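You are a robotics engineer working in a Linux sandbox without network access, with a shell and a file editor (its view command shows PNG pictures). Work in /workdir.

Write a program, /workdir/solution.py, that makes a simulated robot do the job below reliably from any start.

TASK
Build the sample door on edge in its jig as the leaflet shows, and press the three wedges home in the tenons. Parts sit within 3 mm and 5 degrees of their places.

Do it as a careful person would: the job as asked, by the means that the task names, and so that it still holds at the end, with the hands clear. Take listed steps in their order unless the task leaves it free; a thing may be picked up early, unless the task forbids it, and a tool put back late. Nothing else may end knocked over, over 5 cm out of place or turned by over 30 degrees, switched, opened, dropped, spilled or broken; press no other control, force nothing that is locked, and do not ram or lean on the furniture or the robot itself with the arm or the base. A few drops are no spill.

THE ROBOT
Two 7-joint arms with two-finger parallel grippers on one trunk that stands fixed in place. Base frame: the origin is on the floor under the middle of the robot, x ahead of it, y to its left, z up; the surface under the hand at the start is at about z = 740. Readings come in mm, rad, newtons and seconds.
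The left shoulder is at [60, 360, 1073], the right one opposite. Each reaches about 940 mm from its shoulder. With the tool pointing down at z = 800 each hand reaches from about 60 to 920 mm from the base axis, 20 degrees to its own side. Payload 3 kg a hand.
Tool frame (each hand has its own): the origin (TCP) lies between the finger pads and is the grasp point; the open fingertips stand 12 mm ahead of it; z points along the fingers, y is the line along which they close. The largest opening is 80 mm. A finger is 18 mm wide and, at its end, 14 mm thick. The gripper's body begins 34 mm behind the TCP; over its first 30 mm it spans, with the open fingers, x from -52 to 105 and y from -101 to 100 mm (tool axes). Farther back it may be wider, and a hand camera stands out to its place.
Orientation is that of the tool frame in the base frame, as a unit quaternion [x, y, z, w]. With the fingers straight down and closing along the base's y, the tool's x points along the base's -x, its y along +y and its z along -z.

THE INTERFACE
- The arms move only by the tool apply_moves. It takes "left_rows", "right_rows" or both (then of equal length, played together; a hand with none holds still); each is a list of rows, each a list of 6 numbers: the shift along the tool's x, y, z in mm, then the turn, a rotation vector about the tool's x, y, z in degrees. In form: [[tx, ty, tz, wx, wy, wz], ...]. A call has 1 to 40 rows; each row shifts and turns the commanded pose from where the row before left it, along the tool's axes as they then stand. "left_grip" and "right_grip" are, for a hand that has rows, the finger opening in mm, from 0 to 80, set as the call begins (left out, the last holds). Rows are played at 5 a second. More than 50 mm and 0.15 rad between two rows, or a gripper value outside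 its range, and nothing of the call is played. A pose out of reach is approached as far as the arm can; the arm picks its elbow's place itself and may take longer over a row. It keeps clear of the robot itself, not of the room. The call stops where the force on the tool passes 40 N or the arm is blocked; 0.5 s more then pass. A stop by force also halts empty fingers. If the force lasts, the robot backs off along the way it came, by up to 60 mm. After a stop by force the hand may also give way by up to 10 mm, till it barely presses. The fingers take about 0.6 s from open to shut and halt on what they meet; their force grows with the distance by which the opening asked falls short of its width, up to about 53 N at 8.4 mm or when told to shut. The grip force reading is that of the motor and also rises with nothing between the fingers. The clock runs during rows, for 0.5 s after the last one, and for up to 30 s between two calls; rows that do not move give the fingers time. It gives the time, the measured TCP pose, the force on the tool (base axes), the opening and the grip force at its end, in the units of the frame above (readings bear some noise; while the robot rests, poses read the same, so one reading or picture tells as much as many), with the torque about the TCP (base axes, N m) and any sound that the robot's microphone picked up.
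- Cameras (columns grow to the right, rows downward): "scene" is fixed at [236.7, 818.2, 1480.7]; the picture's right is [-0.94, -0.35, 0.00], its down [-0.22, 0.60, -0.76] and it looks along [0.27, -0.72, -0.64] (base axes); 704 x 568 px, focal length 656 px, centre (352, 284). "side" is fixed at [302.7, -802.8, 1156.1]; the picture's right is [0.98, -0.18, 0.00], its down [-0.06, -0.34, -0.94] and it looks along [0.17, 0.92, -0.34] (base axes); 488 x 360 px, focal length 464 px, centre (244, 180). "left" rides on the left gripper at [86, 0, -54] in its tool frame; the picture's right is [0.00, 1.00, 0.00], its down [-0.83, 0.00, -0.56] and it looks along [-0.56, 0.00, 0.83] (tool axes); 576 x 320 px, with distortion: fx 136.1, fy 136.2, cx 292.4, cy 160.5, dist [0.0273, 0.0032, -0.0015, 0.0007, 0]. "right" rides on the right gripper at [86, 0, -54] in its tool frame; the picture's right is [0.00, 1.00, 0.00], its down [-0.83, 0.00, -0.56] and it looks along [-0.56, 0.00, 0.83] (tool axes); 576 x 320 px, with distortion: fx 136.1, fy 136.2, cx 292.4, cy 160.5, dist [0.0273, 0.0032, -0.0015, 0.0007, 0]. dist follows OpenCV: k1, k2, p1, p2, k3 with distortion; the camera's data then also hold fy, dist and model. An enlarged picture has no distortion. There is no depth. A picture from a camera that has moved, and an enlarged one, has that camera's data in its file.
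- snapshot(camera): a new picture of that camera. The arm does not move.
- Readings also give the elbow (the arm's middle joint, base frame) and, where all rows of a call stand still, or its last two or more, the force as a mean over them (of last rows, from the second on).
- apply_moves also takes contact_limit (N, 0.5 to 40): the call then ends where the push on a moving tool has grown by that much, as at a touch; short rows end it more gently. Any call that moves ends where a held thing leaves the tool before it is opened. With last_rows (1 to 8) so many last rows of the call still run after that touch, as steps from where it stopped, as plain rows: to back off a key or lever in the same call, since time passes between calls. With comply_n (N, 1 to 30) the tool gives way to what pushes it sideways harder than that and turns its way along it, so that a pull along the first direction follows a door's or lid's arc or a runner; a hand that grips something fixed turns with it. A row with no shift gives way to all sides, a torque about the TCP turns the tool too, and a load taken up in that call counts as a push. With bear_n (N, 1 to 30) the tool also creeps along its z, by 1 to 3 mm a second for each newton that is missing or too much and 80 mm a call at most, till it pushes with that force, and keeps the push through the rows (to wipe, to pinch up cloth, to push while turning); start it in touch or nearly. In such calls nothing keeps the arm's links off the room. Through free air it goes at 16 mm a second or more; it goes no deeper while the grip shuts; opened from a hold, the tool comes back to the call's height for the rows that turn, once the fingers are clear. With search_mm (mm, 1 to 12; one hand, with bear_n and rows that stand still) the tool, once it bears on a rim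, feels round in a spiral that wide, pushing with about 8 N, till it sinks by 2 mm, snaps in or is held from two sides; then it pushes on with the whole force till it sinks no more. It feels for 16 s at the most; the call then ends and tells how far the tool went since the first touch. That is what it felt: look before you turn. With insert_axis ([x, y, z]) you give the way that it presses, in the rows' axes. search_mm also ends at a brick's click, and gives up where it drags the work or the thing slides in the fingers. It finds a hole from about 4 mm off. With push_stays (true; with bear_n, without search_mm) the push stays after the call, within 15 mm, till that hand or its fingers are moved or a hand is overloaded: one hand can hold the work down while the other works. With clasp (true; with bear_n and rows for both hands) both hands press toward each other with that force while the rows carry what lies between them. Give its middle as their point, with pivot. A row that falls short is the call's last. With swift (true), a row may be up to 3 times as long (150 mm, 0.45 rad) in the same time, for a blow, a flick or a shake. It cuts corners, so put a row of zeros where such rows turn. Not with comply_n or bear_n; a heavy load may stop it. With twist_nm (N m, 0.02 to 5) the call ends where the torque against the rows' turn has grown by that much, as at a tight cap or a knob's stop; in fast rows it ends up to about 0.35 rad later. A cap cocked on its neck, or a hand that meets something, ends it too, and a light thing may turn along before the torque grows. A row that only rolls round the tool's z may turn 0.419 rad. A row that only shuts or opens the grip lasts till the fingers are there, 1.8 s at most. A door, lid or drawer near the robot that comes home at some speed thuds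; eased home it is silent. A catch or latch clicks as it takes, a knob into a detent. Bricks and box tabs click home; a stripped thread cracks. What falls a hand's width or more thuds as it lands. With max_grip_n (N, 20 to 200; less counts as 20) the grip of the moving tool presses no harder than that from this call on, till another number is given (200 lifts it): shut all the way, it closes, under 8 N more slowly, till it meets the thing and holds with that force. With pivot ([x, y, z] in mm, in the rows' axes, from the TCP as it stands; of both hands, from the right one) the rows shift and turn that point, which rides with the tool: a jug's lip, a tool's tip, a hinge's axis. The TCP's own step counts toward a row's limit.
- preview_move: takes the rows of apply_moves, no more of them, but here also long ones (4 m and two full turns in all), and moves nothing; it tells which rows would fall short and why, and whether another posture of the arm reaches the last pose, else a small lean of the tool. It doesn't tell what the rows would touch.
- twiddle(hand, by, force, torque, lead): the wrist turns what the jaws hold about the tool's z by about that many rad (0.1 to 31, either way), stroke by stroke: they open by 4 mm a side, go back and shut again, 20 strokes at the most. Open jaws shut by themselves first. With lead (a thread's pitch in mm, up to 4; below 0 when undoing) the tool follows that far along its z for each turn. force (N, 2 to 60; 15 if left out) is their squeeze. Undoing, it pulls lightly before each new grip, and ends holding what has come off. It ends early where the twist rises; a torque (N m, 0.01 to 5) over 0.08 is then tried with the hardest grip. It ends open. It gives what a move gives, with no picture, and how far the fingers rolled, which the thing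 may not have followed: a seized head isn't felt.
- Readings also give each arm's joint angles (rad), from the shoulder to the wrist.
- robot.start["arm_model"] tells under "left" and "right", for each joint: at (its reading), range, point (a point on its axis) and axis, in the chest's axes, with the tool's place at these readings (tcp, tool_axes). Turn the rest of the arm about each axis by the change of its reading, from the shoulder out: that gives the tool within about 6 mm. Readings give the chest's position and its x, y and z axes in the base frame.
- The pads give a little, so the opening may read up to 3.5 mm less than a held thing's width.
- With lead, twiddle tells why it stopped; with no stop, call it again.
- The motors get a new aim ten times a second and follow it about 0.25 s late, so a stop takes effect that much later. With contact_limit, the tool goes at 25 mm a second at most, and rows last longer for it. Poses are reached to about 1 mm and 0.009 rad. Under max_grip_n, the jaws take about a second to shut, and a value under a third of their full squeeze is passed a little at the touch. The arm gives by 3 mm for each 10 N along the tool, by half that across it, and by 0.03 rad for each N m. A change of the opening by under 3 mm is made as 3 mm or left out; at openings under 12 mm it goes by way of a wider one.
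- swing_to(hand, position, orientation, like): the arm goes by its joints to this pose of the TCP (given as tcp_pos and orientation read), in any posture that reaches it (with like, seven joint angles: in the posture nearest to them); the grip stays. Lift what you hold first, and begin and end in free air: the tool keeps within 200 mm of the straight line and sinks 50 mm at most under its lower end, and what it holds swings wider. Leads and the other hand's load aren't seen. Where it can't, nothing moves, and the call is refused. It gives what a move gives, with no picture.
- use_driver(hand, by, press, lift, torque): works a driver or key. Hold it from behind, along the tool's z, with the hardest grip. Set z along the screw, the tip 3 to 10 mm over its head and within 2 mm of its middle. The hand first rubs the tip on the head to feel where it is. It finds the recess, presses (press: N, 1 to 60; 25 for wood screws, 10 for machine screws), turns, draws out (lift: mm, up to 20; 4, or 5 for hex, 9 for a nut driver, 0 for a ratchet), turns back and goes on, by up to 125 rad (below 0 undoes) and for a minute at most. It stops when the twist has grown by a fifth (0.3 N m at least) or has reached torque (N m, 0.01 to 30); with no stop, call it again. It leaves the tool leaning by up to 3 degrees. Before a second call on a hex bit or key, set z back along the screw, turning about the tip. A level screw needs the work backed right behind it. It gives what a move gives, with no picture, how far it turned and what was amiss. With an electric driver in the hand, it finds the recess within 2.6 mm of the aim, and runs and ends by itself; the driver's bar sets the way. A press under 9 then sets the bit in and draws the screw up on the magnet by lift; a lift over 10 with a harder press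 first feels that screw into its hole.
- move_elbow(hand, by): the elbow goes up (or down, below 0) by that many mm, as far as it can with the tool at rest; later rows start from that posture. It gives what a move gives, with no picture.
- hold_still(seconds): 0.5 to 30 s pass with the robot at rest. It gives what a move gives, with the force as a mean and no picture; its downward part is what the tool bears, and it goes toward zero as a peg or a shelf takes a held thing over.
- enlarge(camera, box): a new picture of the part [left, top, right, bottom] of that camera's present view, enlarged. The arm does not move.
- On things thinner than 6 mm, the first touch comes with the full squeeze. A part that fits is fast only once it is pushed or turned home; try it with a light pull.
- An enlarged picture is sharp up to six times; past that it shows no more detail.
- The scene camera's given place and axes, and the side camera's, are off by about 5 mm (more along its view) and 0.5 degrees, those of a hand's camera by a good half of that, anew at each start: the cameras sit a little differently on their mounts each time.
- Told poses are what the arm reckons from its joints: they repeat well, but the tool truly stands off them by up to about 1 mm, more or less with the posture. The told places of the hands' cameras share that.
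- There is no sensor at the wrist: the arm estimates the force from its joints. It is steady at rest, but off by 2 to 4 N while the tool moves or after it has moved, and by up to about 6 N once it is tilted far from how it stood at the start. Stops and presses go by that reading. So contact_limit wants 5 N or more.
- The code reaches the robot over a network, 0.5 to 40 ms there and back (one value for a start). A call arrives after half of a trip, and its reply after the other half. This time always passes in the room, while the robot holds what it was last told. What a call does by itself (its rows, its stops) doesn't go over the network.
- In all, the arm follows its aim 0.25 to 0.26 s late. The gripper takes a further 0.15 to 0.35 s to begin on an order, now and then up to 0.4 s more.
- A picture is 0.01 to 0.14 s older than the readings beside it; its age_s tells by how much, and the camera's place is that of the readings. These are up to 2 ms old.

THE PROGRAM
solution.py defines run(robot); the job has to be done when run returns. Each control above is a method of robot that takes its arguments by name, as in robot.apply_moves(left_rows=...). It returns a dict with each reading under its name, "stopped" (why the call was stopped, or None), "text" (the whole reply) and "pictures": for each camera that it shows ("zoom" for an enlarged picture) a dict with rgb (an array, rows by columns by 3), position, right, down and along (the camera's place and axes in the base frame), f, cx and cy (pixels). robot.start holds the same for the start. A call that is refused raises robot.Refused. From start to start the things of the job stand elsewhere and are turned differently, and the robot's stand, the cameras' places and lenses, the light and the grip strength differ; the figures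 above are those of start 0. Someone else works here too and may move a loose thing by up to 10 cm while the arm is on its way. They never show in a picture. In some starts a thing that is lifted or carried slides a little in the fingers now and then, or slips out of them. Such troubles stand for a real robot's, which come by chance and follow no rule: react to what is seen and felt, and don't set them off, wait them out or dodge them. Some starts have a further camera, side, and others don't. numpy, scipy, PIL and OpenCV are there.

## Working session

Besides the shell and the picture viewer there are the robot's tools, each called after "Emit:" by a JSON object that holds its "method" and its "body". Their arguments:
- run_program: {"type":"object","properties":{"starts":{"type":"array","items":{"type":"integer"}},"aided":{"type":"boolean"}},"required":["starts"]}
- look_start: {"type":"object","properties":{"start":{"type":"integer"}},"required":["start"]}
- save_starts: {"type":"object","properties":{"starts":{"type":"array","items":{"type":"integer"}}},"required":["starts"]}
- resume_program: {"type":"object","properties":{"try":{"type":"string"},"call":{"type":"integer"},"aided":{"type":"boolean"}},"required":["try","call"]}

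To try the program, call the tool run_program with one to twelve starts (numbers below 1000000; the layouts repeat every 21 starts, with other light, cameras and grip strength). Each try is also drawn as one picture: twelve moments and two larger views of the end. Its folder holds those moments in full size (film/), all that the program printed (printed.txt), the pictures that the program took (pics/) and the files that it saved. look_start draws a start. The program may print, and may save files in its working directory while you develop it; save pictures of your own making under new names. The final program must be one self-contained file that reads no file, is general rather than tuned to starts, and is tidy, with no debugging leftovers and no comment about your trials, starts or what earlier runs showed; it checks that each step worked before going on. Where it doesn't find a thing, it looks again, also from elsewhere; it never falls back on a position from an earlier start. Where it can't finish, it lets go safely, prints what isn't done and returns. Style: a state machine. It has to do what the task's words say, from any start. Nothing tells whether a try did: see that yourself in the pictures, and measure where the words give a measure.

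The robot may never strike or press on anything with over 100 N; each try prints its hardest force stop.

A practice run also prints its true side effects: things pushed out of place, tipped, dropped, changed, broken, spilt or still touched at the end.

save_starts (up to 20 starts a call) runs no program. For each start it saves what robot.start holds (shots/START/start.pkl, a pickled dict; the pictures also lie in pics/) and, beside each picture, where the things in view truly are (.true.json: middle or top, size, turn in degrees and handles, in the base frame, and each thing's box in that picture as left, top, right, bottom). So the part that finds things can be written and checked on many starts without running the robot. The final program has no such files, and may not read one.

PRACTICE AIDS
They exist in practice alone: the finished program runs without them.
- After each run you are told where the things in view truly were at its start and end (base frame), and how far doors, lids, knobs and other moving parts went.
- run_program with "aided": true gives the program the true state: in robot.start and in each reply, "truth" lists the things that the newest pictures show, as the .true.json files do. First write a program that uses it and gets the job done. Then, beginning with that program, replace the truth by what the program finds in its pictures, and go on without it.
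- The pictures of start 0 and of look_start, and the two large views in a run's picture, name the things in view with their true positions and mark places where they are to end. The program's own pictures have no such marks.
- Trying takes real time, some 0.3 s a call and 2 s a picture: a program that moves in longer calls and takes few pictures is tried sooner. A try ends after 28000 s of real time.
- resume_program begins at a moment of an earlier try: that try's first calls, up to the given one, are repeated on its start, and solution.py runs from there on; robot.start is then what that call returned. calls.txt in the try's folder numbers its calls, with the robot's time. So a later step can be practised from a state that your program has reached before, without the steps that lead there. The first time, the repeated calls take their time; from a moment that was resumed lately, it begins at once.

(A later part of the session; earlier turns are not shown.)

```bash
cd /workdir && cat src/70_hands*
```

```text
# ---------------------------------------------------------------- taking, passing on and setting down

ROLLS = (-18, -12, -6, 6, 12, 18)
STAND_OFF = 60.0
FIRM = np.array([0.6, 0.6, 0.6, 0.01, 0.012, 0.01])     # how well a grip is known, and how far a part may slide in it
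SLID = np.array([4.0, 1.0, 4.0, 0.02, 0.1, 0.02])

# How a part may be set down: on a face if the hold allows it, else with an end first or on edge.
FLAT = [(turn(axis, angle), 0) for axis in (X, Y) for angle in (90, -90)]
ASLANT = [(turn(axis, angle), 20 + abs(abs(angle) - 90) / 5) for slant in (15, 30, 50) for axis in (X, Y)
          for angle in (90 + slant, 90 - slant, slant - 90, -slant - 90)]
ON_EDGE = [(np.eye(4), 20), (turn(X, 180), 20)]
RESTS = {"stile": [(np.eye(4), 0), (turn(X, 90), 3), (turn(X, -90), 3), (turn(X, 180), 6)],
         "rail": FLAT + ASLANT, "board": FLAT[:2] + ON_EDGE + ASLANT, "wedge": FLAT + ON_EDGE + ASLANT}


class Lost(Trouble):
    """A thing is not where it was thought to be."""


class Pick:
    """A way for one arm to take one thing."""

    def __init__(self, cost, arm, thing, grasp, opening):
        self.cost, self.arm, self.thing, self.grasp, self.opening = cost, arm, thing, grasp, opening


class Hands(Cell):
    def pick_costs(self, arm, thing, grasps, extra=()):
        obstacles = np.vstack([self.room_for(arm, [thing]), *extra])
        costs, openings = free_grasps(thing.pose, grasps, obstacles)
        return arm.reach_costs(thing.pose @ grasps.poses, costs, obstacles), openings

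    def plan_pick(self, thing, onward=None, extra=()):
        """The best way to take the thing, or None.  onward(arm, grasps) gives the cost of what follows."""
        best = None
        for rolls in ((0,), ROLLS):
            grasps = grasps_of(thing.name, rolls)
            for arm in self.arms:
                costs, openings = self.pick_costs(arm, thing, grasps, extra)
                free = np.flatnonzero(np.isfinite(costs))
                if len(free):
                    totals = costs[free] + (onward(arm, grasps[free]) if onward else 0)
                    totals += 2 * thing.failures.get(arm.name, 0) * np.random.default_rng(0).random(len(free))
                    i = free[totals.argmin()]
                    if best is None or totals.min() < best[0]:
                        best = totals.min(), Pick(costs[i], arm, thing, grasps[i], openings[i])
            if best and best[1].cost < 2.5:
                break

    def covered(self, thing, others):
        """True if one of the others lies on the thing."""
        others = [other.boxes() for other in others if other is not thing]
        lifted = moved_boxes(raised(np.tile(thing.pose, (3, 1, 1)), (4, 10, 20)), thing.shape.boxes)
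        return bool(others) and least_gaps(lifted, np.vstack(others)).min() < -1.5

    def confirm(self, arm, thing):
        """Look at the thing from close by and put its pose right."""
        near = [other for other in self.things if other is not thing and other.loose
                and box_gaps(other.boxes(), thing.boxes(), 90).min() < 90]
        views = self.close_look(arm, [thing] + near, arm.tool[:3, 3] + 60 * arm.tool[:3, 2], 190, 0.45)
        spread = np.array([3, 3, 3, 0.03, 0.03, 0.03])
        trials = [Thing(thing.name, thing.shape, pose) for pose in (thing.pose, levelled(thing.pose))]
        others = [other for other in self.things if other is not thing]
        value, best = max((quality(place_exactly(views, trial, others, (6.0, 3.0, 1.2), spread)), i)
                          for i, trial in enumerate(trials))
        note(f"confirm {thing.name} q {value:.2f} moved {np.round(apart(thing.pose, trials[best].pose), 1)}", views=views, things=[trials[best]] + near)
        if value < 0.4:
            raise Lost(f"the {thing.name} is not where it was")
        thing.pose = trials[best].pose
        for other in near:
            support = place_exactly(views, Thing(other.name, other.shape, other.pose),
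                                    [each for each in self.things if each is not other], (3.0, 1.5), spread / 2)
            if len(support) > 60 and support.mean() < 0.25:
                raise Lost(f"the {other.name} is not where it was")

    def close_on(self, arm, thing, tool, way, grasp):
        """Go in along the way, shut the fingers and check the width of what they hold."""
        start = arm.tool
        self.straight(arm, offset(tool, -22 * way))
        if self.straight(arm, tool, 8, contact_limit=8):
            self.straight(arm, start)
            raise Lost(f"the fingers met something beside the {thing.name}")
        self.set_grip(arm, 0)
        if not grasp.widths - 11 < arm.opening < grasp.widths + 2.5 or arm.opening < 3:
            self.set_grip(arm, min(80, max(arm.opening, grasp.widths) + 8))
            self.straight(arm, start)
            raise Lost(f"the fingers did not get the {thing.name}")
        grip = inverse(arm.tool) @ thing.pose @ grasp.poses @ inverse(grasp.holds)
        arm.held, arm.grip = thing, offset(grip, (inverse(grasp.holds)[1, 3] - grip[1, 3]) * Y)

    def lift(self, arm, height=70.0):
        """Take the hand up, by the freest of a few straight ways."""
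        obstacles, ways = self.obstacles(arm), [Z, -way_in(arm.tool)]
        ways += [unit(Z + 0.4 * rotation(angle * Z) @ X) for angle in np.arange(8) * np.pi / 4]

        def freedom(way):
            tools = np.array([offset(arm.tool, way * distance) for distance in (8, 20, 40, height)])
            if not arm.solve(tools[-1], arm.joints)[1][0]:
                return -np.inf
            return np.minimum(arm.gaps(tools, obstacles, None, arm.load()), 3).sum() + way[2]

        way, start = max(ways, key=freedom), arm.tool
        stopped = self.straight(arm, offset(start, 20 * way), 10, contact_limit=15)
        stopped = stopped or self.straight(arm, offset(start, height * way))
        if stopped:
            raise Lost(f"the {arm.name} hand was stopped as it rose: {stopped}")

    def take_up(self, pick):
        arm, thing = pick.arm, pick.thing
        self.park(self.other(arm))
        self.set_grip(arm, pick.opening)
        tool = thing.pose @ pick.grasp.poses
        self.travel(arm, offset(tool, -STAND_OFF * way_in(tool)))
        self.confirm(arm, thing)
        tool = thing.pose @ pick.grasp.poses
        if arm.gaps(tool, self.obstacles(arm, [thing]))[0] < -0.3:
            return False
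        thing.failures[arm.name] = thing.failures.get(arm.name, 0) + 1
        self.close_on(arm, thing, tool, way_in(tool), pick.grasp)
        self.lift(arm)
        self.measure_grip(arm)
        thing.failures = {}
        return True

    def measure_grip(self, arm, views=None):
        """Find how the held part lies in the fingers, also after it has slid."""
        thing = arm.held
        if arm.opening < 3:
            raise Lost(f"the {thing.name} has left the fingers")
        views = views or self.close_look(arm, [thing], arm.tool[:3, 3], 200)
        others = [other for other in self.things if other is not thing]
        slides = sorted(itertools.product((-16, -8, 0, 8, 16), (0, 8), range(-30, 31, 6)), key=lambda s: np.abs(s).sum())
        best = (0.0, None)
        for count, (x, z, angle) in enumerate([(0, 0, 0)] + slides):
            spread = np.abs(np.kron(np.eye(2), arm.grip[:3, :3].T)) @ (SLID if count else FIRM)
            trial = Thing(thing.name, thing.shape, arm.tool @ shift(x, 0, z) @ turn(Y, angle) @ arm.grip)
            value = quality(place_exactly(views, trial, others, (5.0, 2.0, 1.0), spread))
            value -= 0.04 * (count > 0) + (abs(x) + z + abs(angle)) / 1000
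            best = max(best, (value, trial.pose), key=lambda pair: pair[0])
            if count and best[0] > (0.55 if thing.shape.colour == "wood" else 0.45):
                break
        note(f"grip {thing.name} q {best[0]:.2f} after {(x, z, angle)} opening {arm.opening} change {to_twist(inverse(arm.tool) @ best[1] @ inverse(arm.grip)) * [1, 1, 1, 57, 57, 57] if best[0] else 0}", views=views, things=[Thing(thing.name, thing.shape, best[1] if best[0] else thing.pose)])
        if best[0] < 0.3:
            raise Trouble(f"the {thing.name} cannot be made out in the fingers")
        thing.pose, arm.grip = best[1], inverse(arm.tool) @ best[1]

    def let_go(self, arm, play=9.0):
        """Open the fingers as far as there is room and take the hand away."""
        thing, arm.held = arm.held, None
        openings = np.minimum(arm.opening + 2 * np.array([play, 6, 4]), 80)
        gaps = arm.gaps([arm.tool] * 3, self.obstacles(arm, [thing]), openings)
        self.set_grip(arm, openings[np.argmax(np.minimum(gaps, 1))])
        stopped = self.straight(arm, offset(arm.tool, -STAND_OFF * way_in(arm.tool)), 12)
        if stopped:
            raise Lost(f"the {arm.name} hand caught on its way back: {stopped}")

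    # -- from hand to hand

    def meeting_places(self, holder, others, costs):
        """Tool poses for the holder, best first, at which the free hand should reach one of the others."""
        partner, chance, count = self.other(holder), np.random.default_rng(0), 30000
        parts = np.tile(np.eye(4), (count, 1, 1))
        parts[:, :3, :3] = Rotation.random(count, random_state=0).as_matrix()
        parts[:, :3, 3] = (chance.uniform((-170, -200, 110), (0, 200, 360), (count, 3))
                           + (self.bench[0, 3], 0, BENCH_HEIGHT))
        parts[:len(others)] = holder.held.pose
        which = np.arange(count) % len(others)
        tools = {holder: parts @ inverse(holder.grip), partner: parts @ others[which]}
        total = costs[which] + (parts[:, 2, 3] - BENCH_HEIGHT) / 250
        guess = total.copy()
        for arm, tool in tools.items():
            wrist = tool[:, :3, 3] - 215 * tool[:, :3, 2]
            guess += (np.linalg.norm(tool[:, :3, 2] - unit((0.3, -0.6 * arm.side, -0.7)), axis=1) ** 2
                      + ((np.linalg.norm(wrist - arm.pivots[0], axis=1) - 520) / 170) ** 2)
        guess[:len(others)] = -1
        kept, joints = np.argsort(guess)[:900], {}
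        total = total[kept]
        for arm in self.arms:
            joints[arm], strain = arm.postures(tools[arm][kept])
            total += strain + 0.4 * np.abs(joints[arm] - arm.joints).max(1)
        room = np.vstack([self.room(), holder.base_box(), partner.base_box()])
        for k in np.argsort(total)[:min(250, np.isfinite(total).sum())]:
            mine, theirs = tools[holder][kept[k]], tools[partner][kept[k]]
            held = holder.boxes(mine, joints[holder][k])
            if (holder.gaps(mine, room, None, holder.load(), joints[holder][k])[0] > 45
                    and holder.gaps(along_z(mine, -STAND_OFF), room)[0] > 20
                    and partner.gaps(theirs, room, None, None, joints[partner][k])[0] > 30
                    and box_gaps(partner.link_boxes(joints[partner][k])[0], held).min() > 45
                    and partner.gaps(theirs, held[-4:])[0] > 45):
                note(f"meet cost {total[k]:.1f} at {parts[kept[k], :3, 3]} stay {kept[k] < len(others)}")
                yield mine

    def meet(self, holder, others, costs):
        """Bring the held part to where the free hand reaches one of the other tool poses, given in the part's frame.

        Both hands go there; returns the index of the pose.
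        """
        partner = self.other(holder)
        for tool in itertools.islice(self.meeting_places(holder, others, costs), 12):
            if apart(tool, holder.tool)[0] > 1:
                if holder.gaps(tool, partner.boxes(), None, holder.load(), holder.postures(tool)[0])[0] < 30:
                    self.park(partner)
                if not self.try_travel(holder, tool):
                    continue
            tools, obstacles = holder.held.pose @ others, self.obstacles(partner)
            joints, strain = partner.postures(tools)
            total = costs + strain + 0.4 * np.abs(joints - partner.joints).max(1)
            total[partner.gaps(tools, obstacles, None, None, joints) < 10] = np.inf
            total[partner.gaps(tools, self.room(), None, None, joints) < 20] = np.inf
            for i in np.argsort(total)[:3]:
                if total[i] < costs.min() + 5 and self.try_travel(partner, tools[i]):
                    return i
        raise Trouble("the hands find no place to meet")

    @staticmethod
    def beside(hold, width, grasps):
        """The gap between a hand that holds a part and another that comes to each of the grasps."""
        stages = ((0, 0), (0, 20), (30, 20), (60, 20))
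        holding = np.vstack([moved_boxes(along_z(hold, -back), hand_boxes(width + play)) for back, play in stages])
        return np.min([least_gaps(moved_boxes(along_z(grasps.holds, -back), hand_boxes(grasps.widths + play)), holding, 25)
                       for back, play in stages], axis=0)

    def pass_on(self, giver, grasps, costs):
        """Hand the held part to the other hand, which takes it with one of the cheapest of these grasps."""
        taker, thing = self.other(giver), giver.held
        best = np.argsort(costs)[:min(6, (costs < costs.min() + 1.5).sum())]
        self.set_grip(taker, min(80, grasps.widths[best].max() + 22))
        grasp = grasps[best[self.meet(giver, along_z(grasps.holds[best], -STAND_OFF), costs[best])]]
        self.set_grip(taker, min(80, grasp.widths + 22))
        views = self.close_look(taker, [thing], thing.pose[:3, 3], 200, 0.4, 2)
        seen = Thing(thing.name, thing.shape, thing.pose)
        others = [other for other in self.things if other is not thing]
        value = quality(place_exactly(views, seen, others, (7.0, 3.0, 1.2), np.array([3, 3, 3, 0.02, 0.02, 0.02])))
        note(f"pass_on q {value:.2f} moved {np.round(apart(seen.pose, thing.pose), 1)}", views=views, things=[seen])
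        if value < 0.35:
            self.measure_grip(giver)
            return
        tool = seen.pose @ grasp.holds
        self.close_on(taker, seen, tool, tool[:3, 2], grasp)
        taker.held, giver.held = thing, None
        self.set_grip(giver, min(80, giver.opening + 20))
        if self.straight(giver, along_z(giver.tool, -STAND_OFF - 20), 12):
            raise Trouble(f"the {giver.name} hand caught on the {thing.name}")
        self.park(giver)
        self.measure_grip(taker)

    def identify(self, holder):
        """Tell a held rail's kind, and which way its groove faces, from a look at each narrow side."""
        thing, looker, grooved = holder.held, self.other(holder), []
        hand = moved_boxes(inverse(holder.grip), hand_boxes(holder.opening))
        for side in (1, -1):
            strip = np.array([(19 * side, 0, z) for z in range(-65, 50, 10)])
            poses, hidden = [], []
            for rise, aside, roll in itertools.product((-40, 0, 40), (-20, 0, 20), range(0, 360, 60)):
                pose = (shift(18 * side, 0, -10) @ turn(Z, aside + 90 * (1 - side)) @ turn(Y, rise - 90) @ turn(Z, roll)
                        @ shift(z=-190) @ shift(*-looker.mount[:3, 3]))
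                eye = (pose @ looker.mount)[:3, 3]
                if least_gaps(moved_boxes(pose[None], hand_boxes(looker.opening)), hand)[0] > 30:
                    poses.append(pose)
                    hidden.append(np.isfinite(rays_into_boxes(eye, unit(strip - eye), hand)).mean())
            self.meet(holder, np.array(poses), 5 * np.array(hidden))
            views = self.close_look(looker, [thing], thing.pose[:3, 3], 200, 0.3, 1)
            grooved.append(groove_darkness(views, thing, side) > 0.25)
        if not any(grooved):
            raise Trouble("no groove is seen on the rail")
        thing.name = "lock rail" if all(grooved) else "end rail"
        thing.shape, thing.sure = SHAPES[thing.name], True
        if not grooved[0]:
            holder.grip = holder.grip @ turn(Z, 180)
            thing.pose = holder.tool @ holder.grip

    # -- making room

    def easy_grasps(self, thing):
        """A few grasps at the middle and the ends of the part, from above as it lies."""
        grasps = grasps_of(thing.name)
        upright = np.flatnonzero((thing.pose @ grasps.poses)[:, 2, 2] < -0.97)
        return grasps[upright[np.argsort(grasps.costs[upright])]]

    def ease(self, poses, grasps, obstacles):
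        """For each pose of a part, the room (up to 12 mm) that its freest grasp has, less where it is hard to reach."""
        tools = (poses[:, None] @ grasps.poses).reshape(-1, 4, 4)
        boxes = moved_boxes(tools, np.tile(hand_boxes(grasps.widths + 16), (len(poses), 1, 1)))
        lowest = obstacles[:, 2] < BENCH_HEIGHT
        room = np.minimum(least_gaps(boxes, obstacles[~lowest], 12), least_gaps(boxes, obstacles[lowest], 12) * 10)
        reach = np.min([np.abs(np.linalg.norm((tools[:, :3, 3] - arm.pivots[0])[:, :2], axis=1) - 550)
                        for arm in self.arms], axis=0)
        return (room - np.maximum(reach - 190, 0) / 4).reshape(len(poses), -1).max(1)

    def on_bench(self, points, margin):
        local = moved(inverse(self.bench), points)[..., :2]
        return ((local > np.maximum(BENCH_TOP[0], WORK_AREA[0])[:2] + margin)
                & (local < BENCH_TOP[-1, :2] - margin)).all(-1)

    def plan_drag(self, thing, extra):
        """The cheapest way to slide a lying part, by the fingertips on its back, to where it can be grasped."""
        box = thing.boxes()[0]
        axes, along = box[6:].reshape(3, 3), thing.pose[:3, :3] @ thing.shape.length_axis
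        top = box[:3] + Z * (np.abs(axes[2]) @ box[3:6])
        if np.abs(axes[2]).max() < 0.99 or abs(along[2]) > 0.1:
            return None
        obstacles = self.room([thing])
        moves = np.array([shift(*(top + (x, y, 0))) @ turn(Z, yaw) @ shift(*-top) for x, y, yaw in itertools.product(
            range(-120, 121, 12), (0, -12, 12, -30, 30, -55, 55, -85, 85, -120, 120, -170, 170), range(-45, 46, 9))])
        sizes = np.array([distance + 1.5 * angle for distance, angle in (apart(move @ thing.pose, thing.pose) for move in moves)])
        lifted = raised(thing.pose, 2.5)
        least = min(box_gaps(thing.boxes(lifted), obstacles).min(), 2) - 0.5
        left = np.flatnonzero(self.on_bench((moves @ thing.pose)[:, :3, 3], 45)
                              & (least_gaps(thing.boxes(moves @ lifted), obstacles, 5) > 1.5))
        paths = np.array([between(lifted, move @ lifted, 1e9, 1e9, 8) for move in moves[left]]).reshape(-1, 4, 4)
        left = left[least_gaps(thing.boxes(paths), obstacles, 5).reshape(-1, 8).min(1) > least]
        grasps = self.easy_grasps(thing)
        grasps = grasps[np.unique(np.c_[(grasps.poses[:, :3, 3] @ thing.shape.length_axis).round(), grasps.poses[:, :3, 0].round()],
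                                  axis=0, return_index=True)[1]]
        ease = self.ease(np.concatenate([moves[left] @ thing.pose, thing.pose[None]]), grasps, np.vstack([obstacles, *extra]))
        gain = ease[:-1] - ease[-1] - sizes[left] / 25
        opening = float(np.clip(2 * box[3:6].max() - 45, 0, 75))
        presses = [frame(np.column_stack([np.cross(side * unit(along * (1, 1, 0)), -Z), side * unit(along * (1, 1, 0)), -Z]), top)
                   @ turn(Y, tilt) @ shift(9 * np.sign(tilt), 0, -12) for tilt in (0, -15, 15, -30, 30) for side in (1, -1)]
        for k in np.argsort(-gain)[:min(30, (gain > 0).sum())]:
            options = []
            for arm, press in itertools.product(self.arms, presses):
                tools = np.array([raised(press, 40), press, *between(press, moves[left[k]] @ press, 1e9, 1e9, 4)])
                room = self.room_for(arm, [thing])
                if arm.gaps(tools, room, opening).min() > 3:
                    options.append((arm.reach_costs(tools, 4 * (1 + tools[:, 2, 2]), room).max(), arm, press))
            cost, arm, press = min(options, key=lambda option: option[0], default=(np.inf, None, None))
            if np.isfinite(cost):
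                note(f"drag {thing.name} by {(moves[left[k]] @ thing.pose - thing.pose)[:3, 3]} {apart(moves[left[k]], np.eye(4))[1]:.0f} deg ease {ease[-1]:.1f} -> {ease[k]:.1f} {arm.name} cost {cost:.1f}")
                return arm, thing, inverse(thing.pose) @ press, opening, moves[left[k]] @ thing.pose
        return None

    def drag(self, arm, thing, press, opening, goal):
        self.park(self.other(arm))
        self.set_grip(arm, opening)
        self.travel(arm, raised(thing.pose @ press, STAND_OFF))
        self.confirm(arm, thing)
        self.straight(arm, raised(thing.pose @ press, 12))
        touched = self.straight(arm, raised(thing.pose @ press, -4), 3, contact_limit=5)
        if touched:
            end = goal @ press
            end[2, 3] = arm.tool[2, 3]
            self.straight(arm, end, 7, bear_n=7, insert_axis=(-arm.tool[2, :3]).tolist())
            thing.pose = goal
        self.lift(arm, 50)

    def plan_parking(self, arm, extra):
        """A tool pose that sets the held part down where it can be taken again although the extra boxes stand."""
        thing, obstacles = arm.held, self.room_for(arm)
        spots = [moved(self.bench, (x, y, 0)) for x in range(-215, 320, 25) for y in range(-480, 450, 30)]
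        best = (np.inf, None)
        for face, penalty in RESTS[family(thing.name)]:
            if penalty >= best[0]:
                break
            face = raised(face, -moved(face, thing.shape.corners)[:, 2].min())
            if (face @ inverse(arm.grip))[2, 2] > -0.2:
                continue
            turns = np.array([turn(Z, yaw) @ face for yaw in range(0, 360, 15)])
            poses = offset(np.tile(turns, (len(spots), 1, 1)), np.repeat(spots, len(turns), 0))
            poses = poses[self.on_bench(posed_points(poses, thing.shape.corners), 8).all(1)]
            clear = least_gaps(thing.boxes(poses), obstacles[obstacles[:, 2] > BENCH_HEIGHT], 30)
            poses, clear = poses[clear > 12], clear[clear > 12]
            costs = penalty + np.linalg.norm(poses[:, :3, 3] - thing.pose[:3, 3], axis=1) / 300 + (30 - clear) / 12
            poses, costs = poses[np.argsort(costs)[:1500]], np.sort(costs)[:1500]
            grasps = self.easy_grasps(Thing(thing.name, thing.shape, face))
            again = grasps[np.flatnonzero(np.linalg.norm(grasps.poses[:, :3, 3], axis=1) < 50)[:12]]
            if len(again.poses) and len(poses):
                costs += np.where(self.ease(poses, again, np.vstack([self.room(), *extra])) > 7, 0, 15)
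            tools = poses @ inverse(arm.grip)
            costs += np.where(arm.gaps(tools, obstacles, min(80, arm.opening + 14)) > 0.3, 0, np.inf)
            costs += np.degrees(np.arccos(np.clip((tools[:, :3, 0] @ arm.tool[:3, 0]), -1, 1))) / 150
            costs = arm.reach_costs(tools, costs, obstacles)
            if len(costs) and costs.min() < best[0]:
                best = costs.min(), tools[costs.argmin()]
        return best[1]

    def set_down(self, arm, tool):
        self.park(self.other(arm))
        self.travel(arm, raised(tool, 45))
        self.straight(arm, raised(tool, 12))
        self.straight(arm, raised(tool, -3), 4, contact_limit=6)
        self.let_go(arm)
```

```bash
cd /workdir && cat src/80_door* src/90_job*
```

```text
# ---------------------------------------------------------------- fitting the parts into the door

STILE_TOP = JIG_FLOOR + 2 * STILE_HALF
TENON_TOP = STILE_TOP - SHOULDER_LOW + RAIL_HALF
DOOR_TOP = STILE_TOP - SHOULDER_LOW + SHOULDER_HIGH + 2 * STILE_HALF

# A part goes in tilted, so that one long edge of it dips under the rim, and is slid against the far
# wall before it is set upright.  Height of the rim over the bench, half width at that edge, tilt
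# (degrees), where the edge starts and ends across the door, how deep it dips.
ENTRIES = {"hinge stile": (26.0, 11.0, 8.0, -2.5, 1.2, 3.3), "rail": (STILE_TOP, 4.5, 15.0, -2.3, 2.0, 2.5),
           "board": (TENON_TOP, 4.5, 0.0, 0.0, 0.0, 2.0), "lock stile": (TENON_TOP, SLOT, 20.0, 3.5, -2.0, 2.2),
           "wedge": (DOOR_TOP, 4.3, 12.0, -1.5, 1.3, 2.0)}


class Seat:
    """A place in the door, in the jig's frame, and the thing that sits there."""

    def __init__(self, name, x, z, base=None, turned=False):
        self.name, self.base, self.thing = name, base, None
        self.place, self.spin = shift(x, 0, z), turn(Z, 180 * turned)
        self.entry = ENTRIES.get(name) or ENTRIES[family(name)]
        self.bottom = SHAPES[name].low[2]
        self.depth = self.entry[0] - z - self.bottom
        self.play = 0.7 if name == "hinge stile" else 1.3      # step along the door between attempts

    def takes(self, thing):
        return thing.name == self.name if thing.sure else family(thing.name) == family(self.name)

    def pose(self, jig, across=0.0, height=0.0, tilt=0.0):
        """The seated pose, or one that is shifted and tilted about the leading edge."""
        door = self.base.thing.pose @ inverse(self.base.place) if self.base and self.base.thing else jig
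        edge = shift(0, self.entry[1], self.bottom)
        return door @ self.place @ shift(0, across, height) @ edge @ turn(X, -tilt) @ inverse(edge) @ self.spin

    def hover(self, jig):
        """Over the rim; a stile waits to one side, where it does not hide the door from the camera."""
        return self.pose(jig, 30 if family(self.name) == "stile" else self.entry[3], self.depth + 12, self.entry[2])

    def way_in(self, jig):
        _, _, tilt, start, end, dip = self.entry
        steps = [(start, -12, tilt), (start, -4, tilt), (start, dip, tilt), (start, dip, tilt)]
        if tilt:
            steps += [((start + end) / 2, dip, tilt), (end, dip, tilt), (end, dip + 0.4, tilt)]
            steps += [(end, dip + 0.4 + 2 * t, tilt * (1 - t)) for t in np.linspace(0, 1, 7)[1:]]
            steps += [(end, dip + 3.5, 0), (0, dip + 3.5, 0)]
        return [self.pose(jig, across, self.depth - depth, angle) for across, depth, angle in steps]


def leaflet_steps():
    """The seats, step by step as the leaflet shows them."""
    hinge = Seat("hinge stile", 0, JIG_FLOOR + STILE_HALF)
    lock, rail = Seat("lock stile", 0, DOOR_TOP - STILE_HALF, hinge), STILE_TOP - SHOULDER_LOW
    rails = [Seat("end rail", -PITCH, rail, hinge), Seat("lock rail", 0, rail, hinge),
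             Seat("end rail", PITCH, rail, hinge, True)]
    boards = [[Seat(colour + " board", x, STILE_TOP - GROOVE + BOARD_HALF * (2 * row + 1), hinge)
               for x in (PITCH / 2, -PITCH / 2)] for row, colour in enumerate(("red", "white", "red"))]
    wedges = [Seat("wedge", x, TENON_TOP - FORK_DEPTH + WEDGE_HALF, lock) for x in (0, PITCH, -PITCH)]
    return [[hinge], rails, *boards, [lock], wedges]


class Fitter(Hands):
    def __init__(self, robot):
        super().__init__(robot)
        self.steps = leaflet_steps()
        self.seats = [seat for step in self.steps for seat in step]

    @property
    def jig(self):
        return self.thing("jig").pose

    def built(self):
        return [seat.thing for seat in self.seats if seat.thing]

    def seat_costs(self, arm, seat, holds, widths):
        """For tool poses in the part's frame: the cost of fitting it so, which way round, and the height to let go at."""
        obstacles, symmetries = self.room_for(arm), SHAPES[seat.name].symmetries
        costs, drops = np.full((2, len(symmetries), len(holds)), np.inf)
        board = family(seat.name) == "board"
        heights, needed = ([135, 110, *range(84, -1, -6)], 3.0) if board else ([24, 12, 0], 0.3)
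        for k, symmetry in enumerate(symmetries):
            tools = seat.pose(self.jig) @ symmetry @ holds
            left = np.flatnonzero((tools[:, 2, 2] < -0.45) & (tools[:, 2, 3] > seat.pose(self.jig)[2, 3] - 4)
                                  & ((widths < 20) | (not board)))
            if not len(left):
                continue
            hand, room = hand_boxes(widths[left] + 8), np.full(len(tools), -1.0)
            free = np.min([least_gaps(moved_boxes(pose @ symmetry @ holds[left], hand), obstacles, 5)
                           for pose in (seat.hover(self.jig), seat.way_in(self.jig)[2])], axis=0) > 0.5
            for height in [h for h in heights if h < seat.depth]:
                gaps = least_gaps(moved_boxes(raised(tools[left[free]], height), hand[free]), obstacles, 5)
                free[free] = gaps > needed
                drops[k, left[free]], room[left[free]] = height, gaps[gaps > needed]
            cost = (3 * (1 + tools[:, 2, 2]) + 3 * np.abs(tools[:, :3, 1] @ self.jig[:3, 0]) + drops[k] / 25
                    + np.maximum(4 - room, 0) / 4)
            cost[drops[k] > (85 if board else 0)] = np.inf
            costs[k] = arm.reach_costs(raised(tools, np.minimum(drops[k], 100)), cost, obstacles)
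        best, each = costs.argmin(0), np.arange(len(holds))
        return costs[best, each], best, drops[best, each]

    def seat_grasps(self, arm, name, seats):
        """The square grasps that let the arm fit the part into one of the seats, with all their costs."""
        grasps = grasps_of(name)
        costs = grasps.costs + np.min([self.seat_costs(arm, seat, grasps.holds, grasps.widths)[0] for seat in seats], axis=0)
        if family(name) == "rail":
            costs += 1.5 * (grasps.widths > 10)
        return grasps[np.isfinite(costs)], costs[np.isfinite(costs)]

    def bear(self, arm, force):
        """Push straight down with that force."""
        return self.follow(arm, [arm.tool] * 10, bear_n=force, insert_axis=(-arm.tool[2, :3]).tolist())

    def line_up(self, arm, seat):
        """Look at the held part and the door together.  Returns the arm's error there."""
        references = [self.thing("jig"), *self.built()]
        rim = moved(seat.pose(self.jig), (0, 0, seat.depth + seat.bottom))
        views = self.close_look(arm, [arm.held, *references], rim, 150 if family(seat.name) == "stile" else 100, 0.25, 4)
        error = self.arm_error(views, references)
        self.measure_grip(arm, views)
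        note(f"line_up {seat.name} {seat.place[0, 3]} {arm.name} error {to_twist(inverse(arm.tool) @ error @ arm.tool) * [1, 1, 1, 57, 57, 57]}", views=views, things=references)
        return error

    def sink(self, arm, seat, goal, drop):
        """Lower the part that has entered its seat.  True once it is deep enough; a wedge has to snap home."""
        self.straight(arm, raised(goal, 0 if drop else -6), 5, contact_limit=18)
        note(f"  lowered drop {drop} at {to_twist(inverse(goal) @ arm.tool) * [1, 1, 1, 57, 57, 57]} force {arm.force}")
        if arm.opening < 3:
            raise Lost(f"the {seat.name} has left the fingers")
        if seat.name != "wedge":
            return arm.tool[2, 3] - goal[2, 3] < 3
        if arm.tool[2, 3] - goal[2, 3] < 10 and "snap" not in self.sounds:
            self.bear(arm, 30)
            if "snap" not in self.sounds:
                self.straight(arm, raised(arm.tool, -11), 1.5)
            note(f"  pressed at {to_twist(inverse(goal) @ arm.tool) * [1, 1, 1, 57, 57, 57]} force {arm.force}")
        return "snap" in self.sounds

    def insert(self, arm, seat):
        """Bring the held part into its seat and let it go.  False if the hold does not allow that."""
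        thing, self.sounds = arm.held, ""
        self.park(self.other(arm))
        for attempt, along in enumerate((0.0, 0.0, 1.0, -1.0, 2.0, -2.0)):
            costs, which, drops = self.seat_costs(arm, seat, inverse(arm.grip)[None], np.array([arm.opening]))
            if not np.isfinite(costs[0]):
                return False
            symmetry, hover = thing.shape.symmetries[which[0]], seat.hover(self.jig)
            if attempt == 0:
                self.travel(arm, raised(hover, 35) @ symmetry @ inverse(arm.grip))
            self.straight(arm, hover @ symmetry @ inverse(arm.grip))
            before = arm.grip
            error = offset(self.line_up(arm, seat), self.jig[:3, 0] * along * seat.play)
            if max(apart(before, arm.grip)) > 4:
                continue
            hold = symmetry @ inverse(arm.grip)
            way = [error @ pose @ hold for pose in seat.way_in(self.jig)]
            stopped = self.follow(arm, between(arm.tool, way[0], 12, 3) + way[1:])
            note(f"  entered {attempt} {stopped} at {to_twist(inverse(way[-1] @ inverse(hold) @ inverse(symmetry)) @ arm.tool @ inverse(hold) @ inverse(symmetry)) * [1, 1, 1, 57, 57, 57]} force {arm.force}")
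            if not stopped and self.sink(arm, seat, error @ seat.pose(self.jig, 0, drops[0]) @ hold, drops[0]):
                self.let_go(arm)
                seat.thing, thing.pose, thing.loose = thing, seat.pose(self.jig), False
                return True
            if self.straight(arm, raised(arm.tool, way[0][2, 3] - arm.tool[2, 3]), 6):
                raise Trouble(f"the {thing.name} is stuck")
        raise Trouble(f"the {thing.name} does not go in")

    def inspect(self, views, seat):
        """The seat's thing as the views show it, and whether it is there: True, False or None for hidden."""
        nominal, others = seat.pose(self.jig), [thing for thing in self.things if thing is not seat.thing]
        best = (-1.0, None)
        for height in (0, 5, 10):
            seen = Thing(seat.name, SHAPES[seat.name], raised(nominal, height))
            support = place_exactly(views, seen, others, (4.0, 2.0, 1.0), np.array([1, 1, 2, 0.01, 0.01, 0.01]))
            best = max(best, (quality(support) - height / 150, seen), key=lambda pair: pair[0])
        value, seen = best
        share, count = coloured_share(views, seen, others)
        note(f"check {seat.name} {seat.place[0, 3]} q {value:.2f} n {len(support)} colour {share:.2f} {count} off {to_twist(inverse(nominal) @ seen.pose) * [1, 1, 1, 57, 57, 57]}")
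        if value < 0.35:
            seen.pose = nominal
        return seen, None if count < 5 else share > 0.6 and (value > 0.25 or family(seat.name) == "board")

    def view_door(self, arm, seats):
        """Pictures of the door's face from the robot's side that show the things in these seats."""
        things = [self.thing("jig"), *self.built()]
        wanted = np.vstack([moved(seat.pose(self.jig), seat.thing.shape.lattice(0)) for seat in seats])
        middle = (wanted.mean(0) + np.mean([thing.pose[:3, 3] for thing in things], axis=0)) / 2
        eyes = [(middle + self.jig[:3, :3] @ (x * arm.side, y, z), abs(x) / 40 + abs(y - z - 10) / 70)
                for x in (0, 50, 110) for y, z in ((240, 160), (210, 200), (170, 240), (120, 280))]
        if not self.aim(arm, middle, eyes, wanted):
            return []
        views = self.close_look(arm, things, middle, 230, 0.45, 4)
        fit(views, things[:2], station_priors(views), self.things, (3.0, 1.2))
        note("view_door", views=views, things=things)
        return views

# ---------------------------------------------------------------- the job as a state machine

class Job(Fitter):
    """Each state is a method that returns the name of the next state, or None at the end."""

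    PATIENCE = 25

    def __init__(self, robot):
        super().__init__(robot)
        self.state, self.troubles = "start", []
        self.arm, self.task, self.open = None, None, []     # the arm at work, its plan, the seats it works for
        self.passes = 0

    def run(self):
        while self.state:
            note(f"== {self.state}", job=self)
            try:
                self.state = getattr(self, self.state)()
            except (Trouble, self.robot.Refused) as trouble:
                print(f"Trouble in state {self.state}: {trouble}")
                note(f"TROUBLE {trouble}")
                self.troubles.append(trouble)
                if self.state == "finish":
                    break
                self.state = "recover" if len(self.troubles) < self.PATIENCE else "finish"

    def start(self):
        views = self.first_look() + self.survey(STATIONS[0])
        self.calibrate(views)
        self.take_stock(views)
        return "choose"

    def search(self):
        views = self.survey(STATIONS[0])
        fit(views, self.things[:len(FIXTURES)], station_priors(views), self.things, (3.0, 1.2))
        self.take_stock(views)
        return "choose"

    def take_stock(self, views):
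        """Find all parts anew; if some are missing, once more with pictures from other places."""
        if not self.find_parts(views):
            self.find_parts(views + self.survey(STATIONS[1]))

    def find_parts(self, views):
        failures = [thing for thing in self.things if thing.failures]
        self.things = [thing for thing in self.things if not thing.loose]
        for seat in self.seats:
            if seat.thing and self.inspect(views, seat)[1] is False:
                self.things.remove(seat.thing)
                seat.thing = None
        missing = [seat.name for seat in self.seats if not seat.thing]
        for stand, slots, names in (("board rack", RACK_SLOTS, ("red board", "white board")),
                                    ("wedge stand", WEDGE_SLOTS, ("wedge",))):
            for thing in in_slots(views, [self.thing(stand).pose @ slot for slot in slots], names, self.things):
                if thing.name in missing:
                    missing.remove(thing.name)
                    self.add_loose(thing, failures)
        hulls = {}
        for kinds in (("hinge stile", "lock stile"), ("lock rail", "end rail"), ("red board",), ("white board",), ("wedge",)):
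            colour = SHAPES[kinds[0]].colour
            while names := [name for name in kinds if name in missing]:
                if colour not in hulls:
                    hulls[colour] = Hull(views, colour, moved(self.bench, WORK_AREA), self.things)
                thing, value = pick_out(hulls[colour], kinds if "end rail" in kinds else names, self.things)
                note(f"found {thing and thing.name} {value:.2f} {thing and thing.pose[:3, 3]} {thing and thing.pose[2, :3]}")
                if value < 0.35:
                    break
                missing.remove(thing.name if thing.name in names else names[0])
                self.add_loose(thing, failures)
                hulls[colour].explain([thing], [thing])
        note(f"missing {missing}")
        return not missing

    def add_loose(self, thing, earlier):
        thing.loose = True
        self.things.append(thing)
        for other in earlier:
            if apart(other.pose, thing.pose)[0] < 15:
                thing.failures = other.failures

    def finished_door(self):
        return [as_box(block(-162, 162, -13, 13, 0, TENON_TOP + 5), self.jig)]

    def in_the_way(self, thing):
        """True if the thing hinders the building, or the door would hinder taking it."""
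        zone = np.array([as_box(block(-175, 175, -30, 30, 0, 300), self.jig),
                         as_box(block(-200, 200, -125, 125, 52, 300), self.jig)])
        if box_gaps(thing.boxes(), zone).min() < 0:
            return True
        if self.built() or thing.shape.colour != "wood":
            return False
        everything, self.things = self.things, [other for other in self.things if not other.loose]
        pick = self.plan_pick(thing, None, self.finished_door())
        self.things = everything
        return pick is None or pick.cost > 3.2

    def choose(self):
        step = next((step for step in self.steps if not all(seat.thing for seat in step)), None)
        if step is None:
            return "finish"
        seats, loose = [seat for seat in step if not seat.thing], [thing for thing in self.things if thing.loose]
        wanted = [thing for thing in loose if any(seat.takes(thing) for seat in seats)]
        if not wanted:
            raise Lost(f"no {seats[0].name} is found")
        hindering = [thing for thing in loose if thing not in wanted and self.in_the_way(thing)]
        targets, self.open, self.passes = hindering or wanted, [] if hindering else seats, 0
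        note(f"step {seats[0].name} hindering {[(thing.name, thing.pose[:2, 3].round()) for thing in hindering]}")
        bare = [thing for thing in targets if not self.covered(thing, loose)]
        onward = None if hindering else self.onward_costs(seats)
        picks = sorted(filter(None, (self.plan_pick(thing, onward) for thing in bare)), key=lambda pick: pick.cost)
        if picks and picks[0].cost < 3.5:
            self.task = picks[0]
            return "fetch"
        beside = np.vstack([thing.boxes() for thing in targets])
        for thing in loose:
            if (thing not in targets and thing.shape.colour == "wood" and not self.covered(thing, loose)
                    and box_gaps(thing.boxes(), beside).min() < 20):
                self.task = self.plan_pick(thing)
                if self.task and self.task.cost < 3.5:
                    self.open = []
                    return "fetch"
        for thing in bare:
            self.task = self.plan_drag(thing, [])
            if self.task:
                return "slide"
        if not picks:
            raise Trouble(f"the {targets[0].name} cannot be grasped")
        self.task = picks[0]
        return "fetch"

    def onward_costs(self, seats):
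        """A function that prices what follows a grasp: fitting the part at once, or passing it on first."""
        name = seats[0].name
        fitting = {arm: self.seat_grasps(arm, name, seats) for arm in self.arms}

        def onward(arm, grasps):
            costs = np.full(len(grasps.holds), 6.0)
            theirs, their_costs = fitting[self.other(arm)]
            for i in np.argsort(their_costs)[:4]:
                room = self.beside(theirs.holds[i], theirs.widths[i], grasps)
                costs = np.minimum(costs, np.where(room > 6, 2.0 + their_costs[i], np.inf))
            if family(name) == "rail":
                return costs
            return np.min([costs] + [self.seat_costs(arm, seat, grasps.holds, grasps.widths)[0] for seat in seats], axis=0)

        return onward

    def slide(self):
        self.drag(*self.task)
        return "choose"

    def fetch(self):
        self.arm = self.task.arm
        note(f"fetch {self.task.thing.name} at {self.task.thing.pose[:3, 3]} {self.arm.name} cost {self.task.cost:.1f} grasp {self.task.grasp.poses[:3, 3]} z {(self.task.thing.pose @ self.task.grasp.poses)[:3, 2]} width {self.task.grasp.widths} opening {self.task.opening}")
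        if not self.take_up(self.task):
            return "choose"
        return "deliver" if self.open else "put_aside"

    def put_aside(self):
        tool = self.plan_parking(self.arm, self.finished_door())
        if tool is None:
            raise Trouble(f"there is no place for the {self.arm.held.name}")
        thing = self.arm.held
        self.set_down(self.arm, tool)
        return "choose" if self.passes == 0 and np.abs(thing.pose[2, :3]).max() > 0.995 else "search"

    def deliver(self):
        """Fit the held part at once if the hold allows it, else pass it to the other hand."""
        arm, thing = self.arm, self.arm.held
        if not thing.sure:
            self.identify(arm)
        seats, hold = [seat for seat in self.open if seat.takes(thing)], inverse(arm.grip)
        if not seats or self.passes > 4:
            return "put_aside"
        costs = [self.seat_costs(arm, seat, hold[None], np.array([arm.opening]))[0][0] for seat in seats]
        theirs, their_costs = self.seat_grasps(self.other(arm), thing.name, seats)
        their_costs += np.where(self.beside(hold, arm.opening, theirs) > 5, 0, np.inf)
        ours, our_costs = self.seat_grasps(arm, thing.name, seats)
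        options = [min(costs), 2 + their_costs.min(initial=np.inf), 4 + our_costs.min(initial=np.inf)]
        note(f"deliver {thing.name} {arm.name} options {np.round(options, 1)}")
        if not np.isfinite(options).any():
            return "put_aside"
        if np.argmin(options) == 0:
            self.task = seats[np.argmin(costs)]
            return "fit_in"
        if np.argmin(options) == 2:
            best, theirs = ours[our_costs.argmin()], grasps_of(thing.name)
            room = np.minimum(self.beside(hold, arm.opening, theirs), self.beside(best.holds, best.widths, theirs))
            their_costs = np.where(room > 3, theirs.costs + (25 - room) / 10, np.inf)
            if not np.isfinite(their_costs).any():
                return "put_aside"
        self.passes += 1
        self.pass_on(arm, theirs, their_costs)
        self.arm = next(each for each in self.arms if each.held)
        return "deliver"

    def fit_in(self):
        if self.insert(self.arm, self.task):
            return "check"
        self.passes += 1
        return "deliver"

    def check(self):
        """Look whether the newest part sits in its place, and the others still do."""
        for arm in (self.arm, self.other(self.arm)):
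            if self.verify(arm, [self.task]):
                break
        return "choose"

    def verify(self, arm, seats):
        """Raises Lost for a part that is out of its place.  True if these seats were all seen."""
        views, hidden = self.view_door(arm, seats), []
        for seat in self.seats:
            if seat.thing:
                seen, there = self.inspect(views, seat)
                if there is False:
                    raise Lost(f"the {seat.name} does not sit in its place")
                if there is None:
                    hidden.append(seat)
                elif len(self.built()) == 1:
                    seat.thing.pose = seen.pose
        return not set(hidden) & set(seats)

    def recover(self):
        """Carry on with a part that is still in a hand; else take stock again."""
        for arm in self.arms:
            if arm.held and arm.opening < 3:
                arm.held = None
        holder = next((arm for arm in self.arms if arm.held), None)
        if holder is None:
            return "search"
        self.arm, self.passes = holder, self.passes + 2
        if holder.gaps(holder.tool, self.room(), None, holder.load())[0] < 15:
            self.lift(holder, 50)
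        if self.passes < 8:
            self.measure_grip(holder)
        return "deliver" if self.open and self.passes < 5 else "put_aside"

    def finish(self):
        for arm in self.arms:
            self.park(arm)
        undone = [seat.name for seat in self.seats if not seat.thing]
        print("Not done: " + ", ".join(undone) if undone else "The door is built and wedged.")


def run(robot):
    Job(robot).run()
```

```bash
cd /workdir && cat dev/hook.py dev/mk.sh dev/lg.sh dev/off.py build.sh; ls runs | tail -30
```

```text
import sys,os,time,pickle,traceback,copy
sys.path.insert(0,'/workdir'); sys.dont_write_bytecode=True
import numpy as np,cv2
np.set_printoptions(precision=2,suppress=True,linewidth=200)
import core
LOG=open('log.txt','w'); T0=time.time(); NOW=[0,0]; PICS=[0]
os.makedirs('ov',exist_ok=True); os.makedirs('st',exist_ok=True)
STOP=[None]; SPY=[None]
class Halt(Exception): pass
def draw(views,things):
    ims=[]
    for v in views:
        im=v.rgb.copy()
        for th in things:
            t=core.Track(v,th,things,1.0)
            if t.count:
                uv=v.project(core.moved(th.pose,t.points))[0]
                for p,q in zip(uv,t.support()):
                    x,y=np.rint(p).astype(int); im[max(y-1,0):y+1,max(x-1,0):x+1]=(0,255,255) if q>.4 else (255,0,255)
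        ims.append(im)
    if not ims: return
    w=max(i.shape[1] for i in ims);h=max(i.shape[0] for i in ims)
    ims=[np.pad(i,((0,h-i.shape[0]),(0,w-i.shape[1]),(0,0))) for i in ims]
    if len(ims)>1 and len(ims)%2: ims.append(ims[0]*0)
    im=np.vstack([np.hstack(ims[i:i+2]) for i in range(0,len(ims),2)])
    PICS[0]+=1; cv2.imwrite(f'ov/{PICS[0]:03d}.jpg',im[...,::-1],[1,90]); return f'ov/{PICS[0]:03d}'
QUIET=open('quiet.txt','w')
def note(text,views=None,things=(),job=None,quiet=False):
    if quiet: return print(NOW[1],text,file=QUIET,flush=True)
    if views: text+=' #'+str(draw(views,things))
    print(f'[{NOW[1]} {NOW[0]:.0f}s r{time.time()-T0:.0f} c{time.process_time():.0f}]',text,file=LOG,flush=True)
    if text.startswith('view_door') and SPY[0].truth:
        print('      truth:','; '.join(f"{t['name']} {t['centre']} z {t['foot_top_z']} yaw {t['yaw']} tilt {t['tilt']}" for t in SPY[0].truth if abs(t['centre'][0]-things[0].pose[0,3])<15 and abs(t['centre'][1]-things[0].pose[1,3])<170).replace('.0',''),file=LOG,flush=True)
    if job is not None:
        r=job.robot; job.robot=None
        p=f'st/{NOW[1]:04d}.pkl'
        pickle.dump(job,open(p if not os.path.exists(p) else p[:-4]+job.state+'.pkl','wb')); job.robot=r
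        if STOP[0] and STOP[0](job): raise Halt()
core.note=note
class Spy:
    def __init__(s,r): s.r=r; s.start=r.start; s.Refused=r.Refused; s.truth=r.start.get('truth'); SPY[0]=s
    def __getattr__(s,k):
        def f(**kw):
            try: rep=getattr(s.r,k)(**kw)
            except s.Refused as e:
                note(f'   > REFUSED {k} {e}'); raise
            NOW[1]+=1
            if 'time_s' in rep: NOW[0]=rep['time_s']
            if rep.get('truth'): s.truth=rep['truth']
            extra=[l for l in rep['text'].split('\n') if not l.startswith(('time_s','left_','right_','chest')) and 'joints allow' not in l]
            if k not in('enlarge','preview_move') and (extra or rep['stopped']): note(f"   > {k} {' '.join(extra)[:200]} |{rep.get('heard')}")
            return rep
        return f
def restore(robot,path):
    job=pickle.load(open(path,'rb')); job.robot=Spy(robot); job.sounds=''; job.troubles=[]
    NOW[1]=int(os.path.basename(path)[:4])
    for t in job.things: t.shape=core.SHAPES[t.name]
    for s in job.seats:
        n=core.Seat(s.name,s.place[0,3],s.place[2,3]); s.entry,s.depth,s.play=n.entry,n.depth,n.play
    return job
def go(job):
    try: job.run()
    except Halt: note('halt')
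    except Exception: note(traceback.format_exc()); traceback.print_exc()
#!/bin/bash
# dev/mk.sh 'stop expr' [run call] : writes a dev stub into solution.py
cd /workdir; ./build.sh
if [ -n "$2" ]; then P=$(ls -d /workdir/runs/$2_*)/st/$(printf %04d $3).pkl; J="restore(robot,'$P')"; else J="core.Job(Spy(robot))"; fi
cat > solution.py <<F
import sys
sys.path.insert(0,'/workdir/dev')
from hook import *
def run(robot):
    STOP[0]=lambda j: $1
    j=$J
    $4
    go(j)
F
#!/bin/bash
# dev/lg.sh RUN START [from call] [to call] : short log
d=$(ls -d /workdir/runs/$(printf %03d $1)_start$2); 
grep -v "N |None$\|\] check\|==\|truth\|view_door\|meet cost\|slot \|step \|deliver " $d/log.txt | sed 's/ [0-9]*s r[0-9]* c[0-9]*\]/]/; s/  */ /g; s/\[ /[/g; s/ \]/]/g; s/ after (0, 0, 0)//; s/; the commanded pose.*//; s/#ov\//#/; s/stops so far: [0-9]*, the hardest at [0-9]* N//' | awk -v a=${3:-0} -v b=${4:-99999} '{n=substr($1,2)+0; if(n>=a&&n<=b)print}' | cut -c1-220
# offline access to pickled jobs
import sys,glob,pickle,time
sys.path.insert(0,'/workdir'); sys.dont_write_bytecode=True
import numpy as np, core
from core import *
np.set_printoptions(precision=2,suppress=True,linewidth=200)
core.note=lambda t,**k: print(t)
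class Dummy:
    class Refused(Exception): pass
def load(run,call):
    p=glob.glob(f'/workdir/runs/{int(run):03d}_*/st/{int(call):04d}.pkl')[0]
    j=pickle.load(open(p,'rb')); j.robot=Dummy()
    for t in j.things: t.shape=core.SHAPES[t.name]
    return j
import json,cv2
def pic(run,n):
    d=glob.glob(f'/workdir/runs/{int(run):03d}_*/pics/{int(n):03d}_*.json')[0]
    p=json.load(open(d)); p['rgb']=cv2.imread(d[:-4]+'png')[...,::-1].copy(); return p
def draw(views,things,out='/tmp/a.png',k=2):
    ims=[]
    for v in views:
        im=cv2.resize(v.rgb,None,fx=k,fy=k,interpolation=cv2.INTER_CUBIC)
        for th in things:
            t=Track(v,th,things,1.0)
            if t.count:
                for p,q in zip(v.project(moved(th.pose,t.points))[0],t.support()):
                    cv2.circle(im,tuple(np.rint((p+.5)*k-.5).astype(int).tolist()),1,(0,255,255) if q>.4 else (255,0,255),-1)
        ims.append(im)
    cv2.imwrite(out,np.vstack(ims)[...,::-1])
#!/bin/bash
# ./build.sh -> core.py (library for dev) ; ./build.sh final -> solution.py
cd /workdir
cat src/*.py > core.py
if [ "$1" = final ]; then grep -v '^\s*note(' core.py > solution.py; fi
002_start3
003_start0
004_start0
005_start0
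006_start0
007_start1
007_start8
008_start0
008_start11
008_start12
008_start13
008_start14
008_start15
008_start17
008_start19
008_start2
008_start3
008_start4
009_start12
010_start12
011_start12
012_start12
013_start12
014_start12
015_start12
016_start12
017_start12
018_start0
018_start13
018_start5
```

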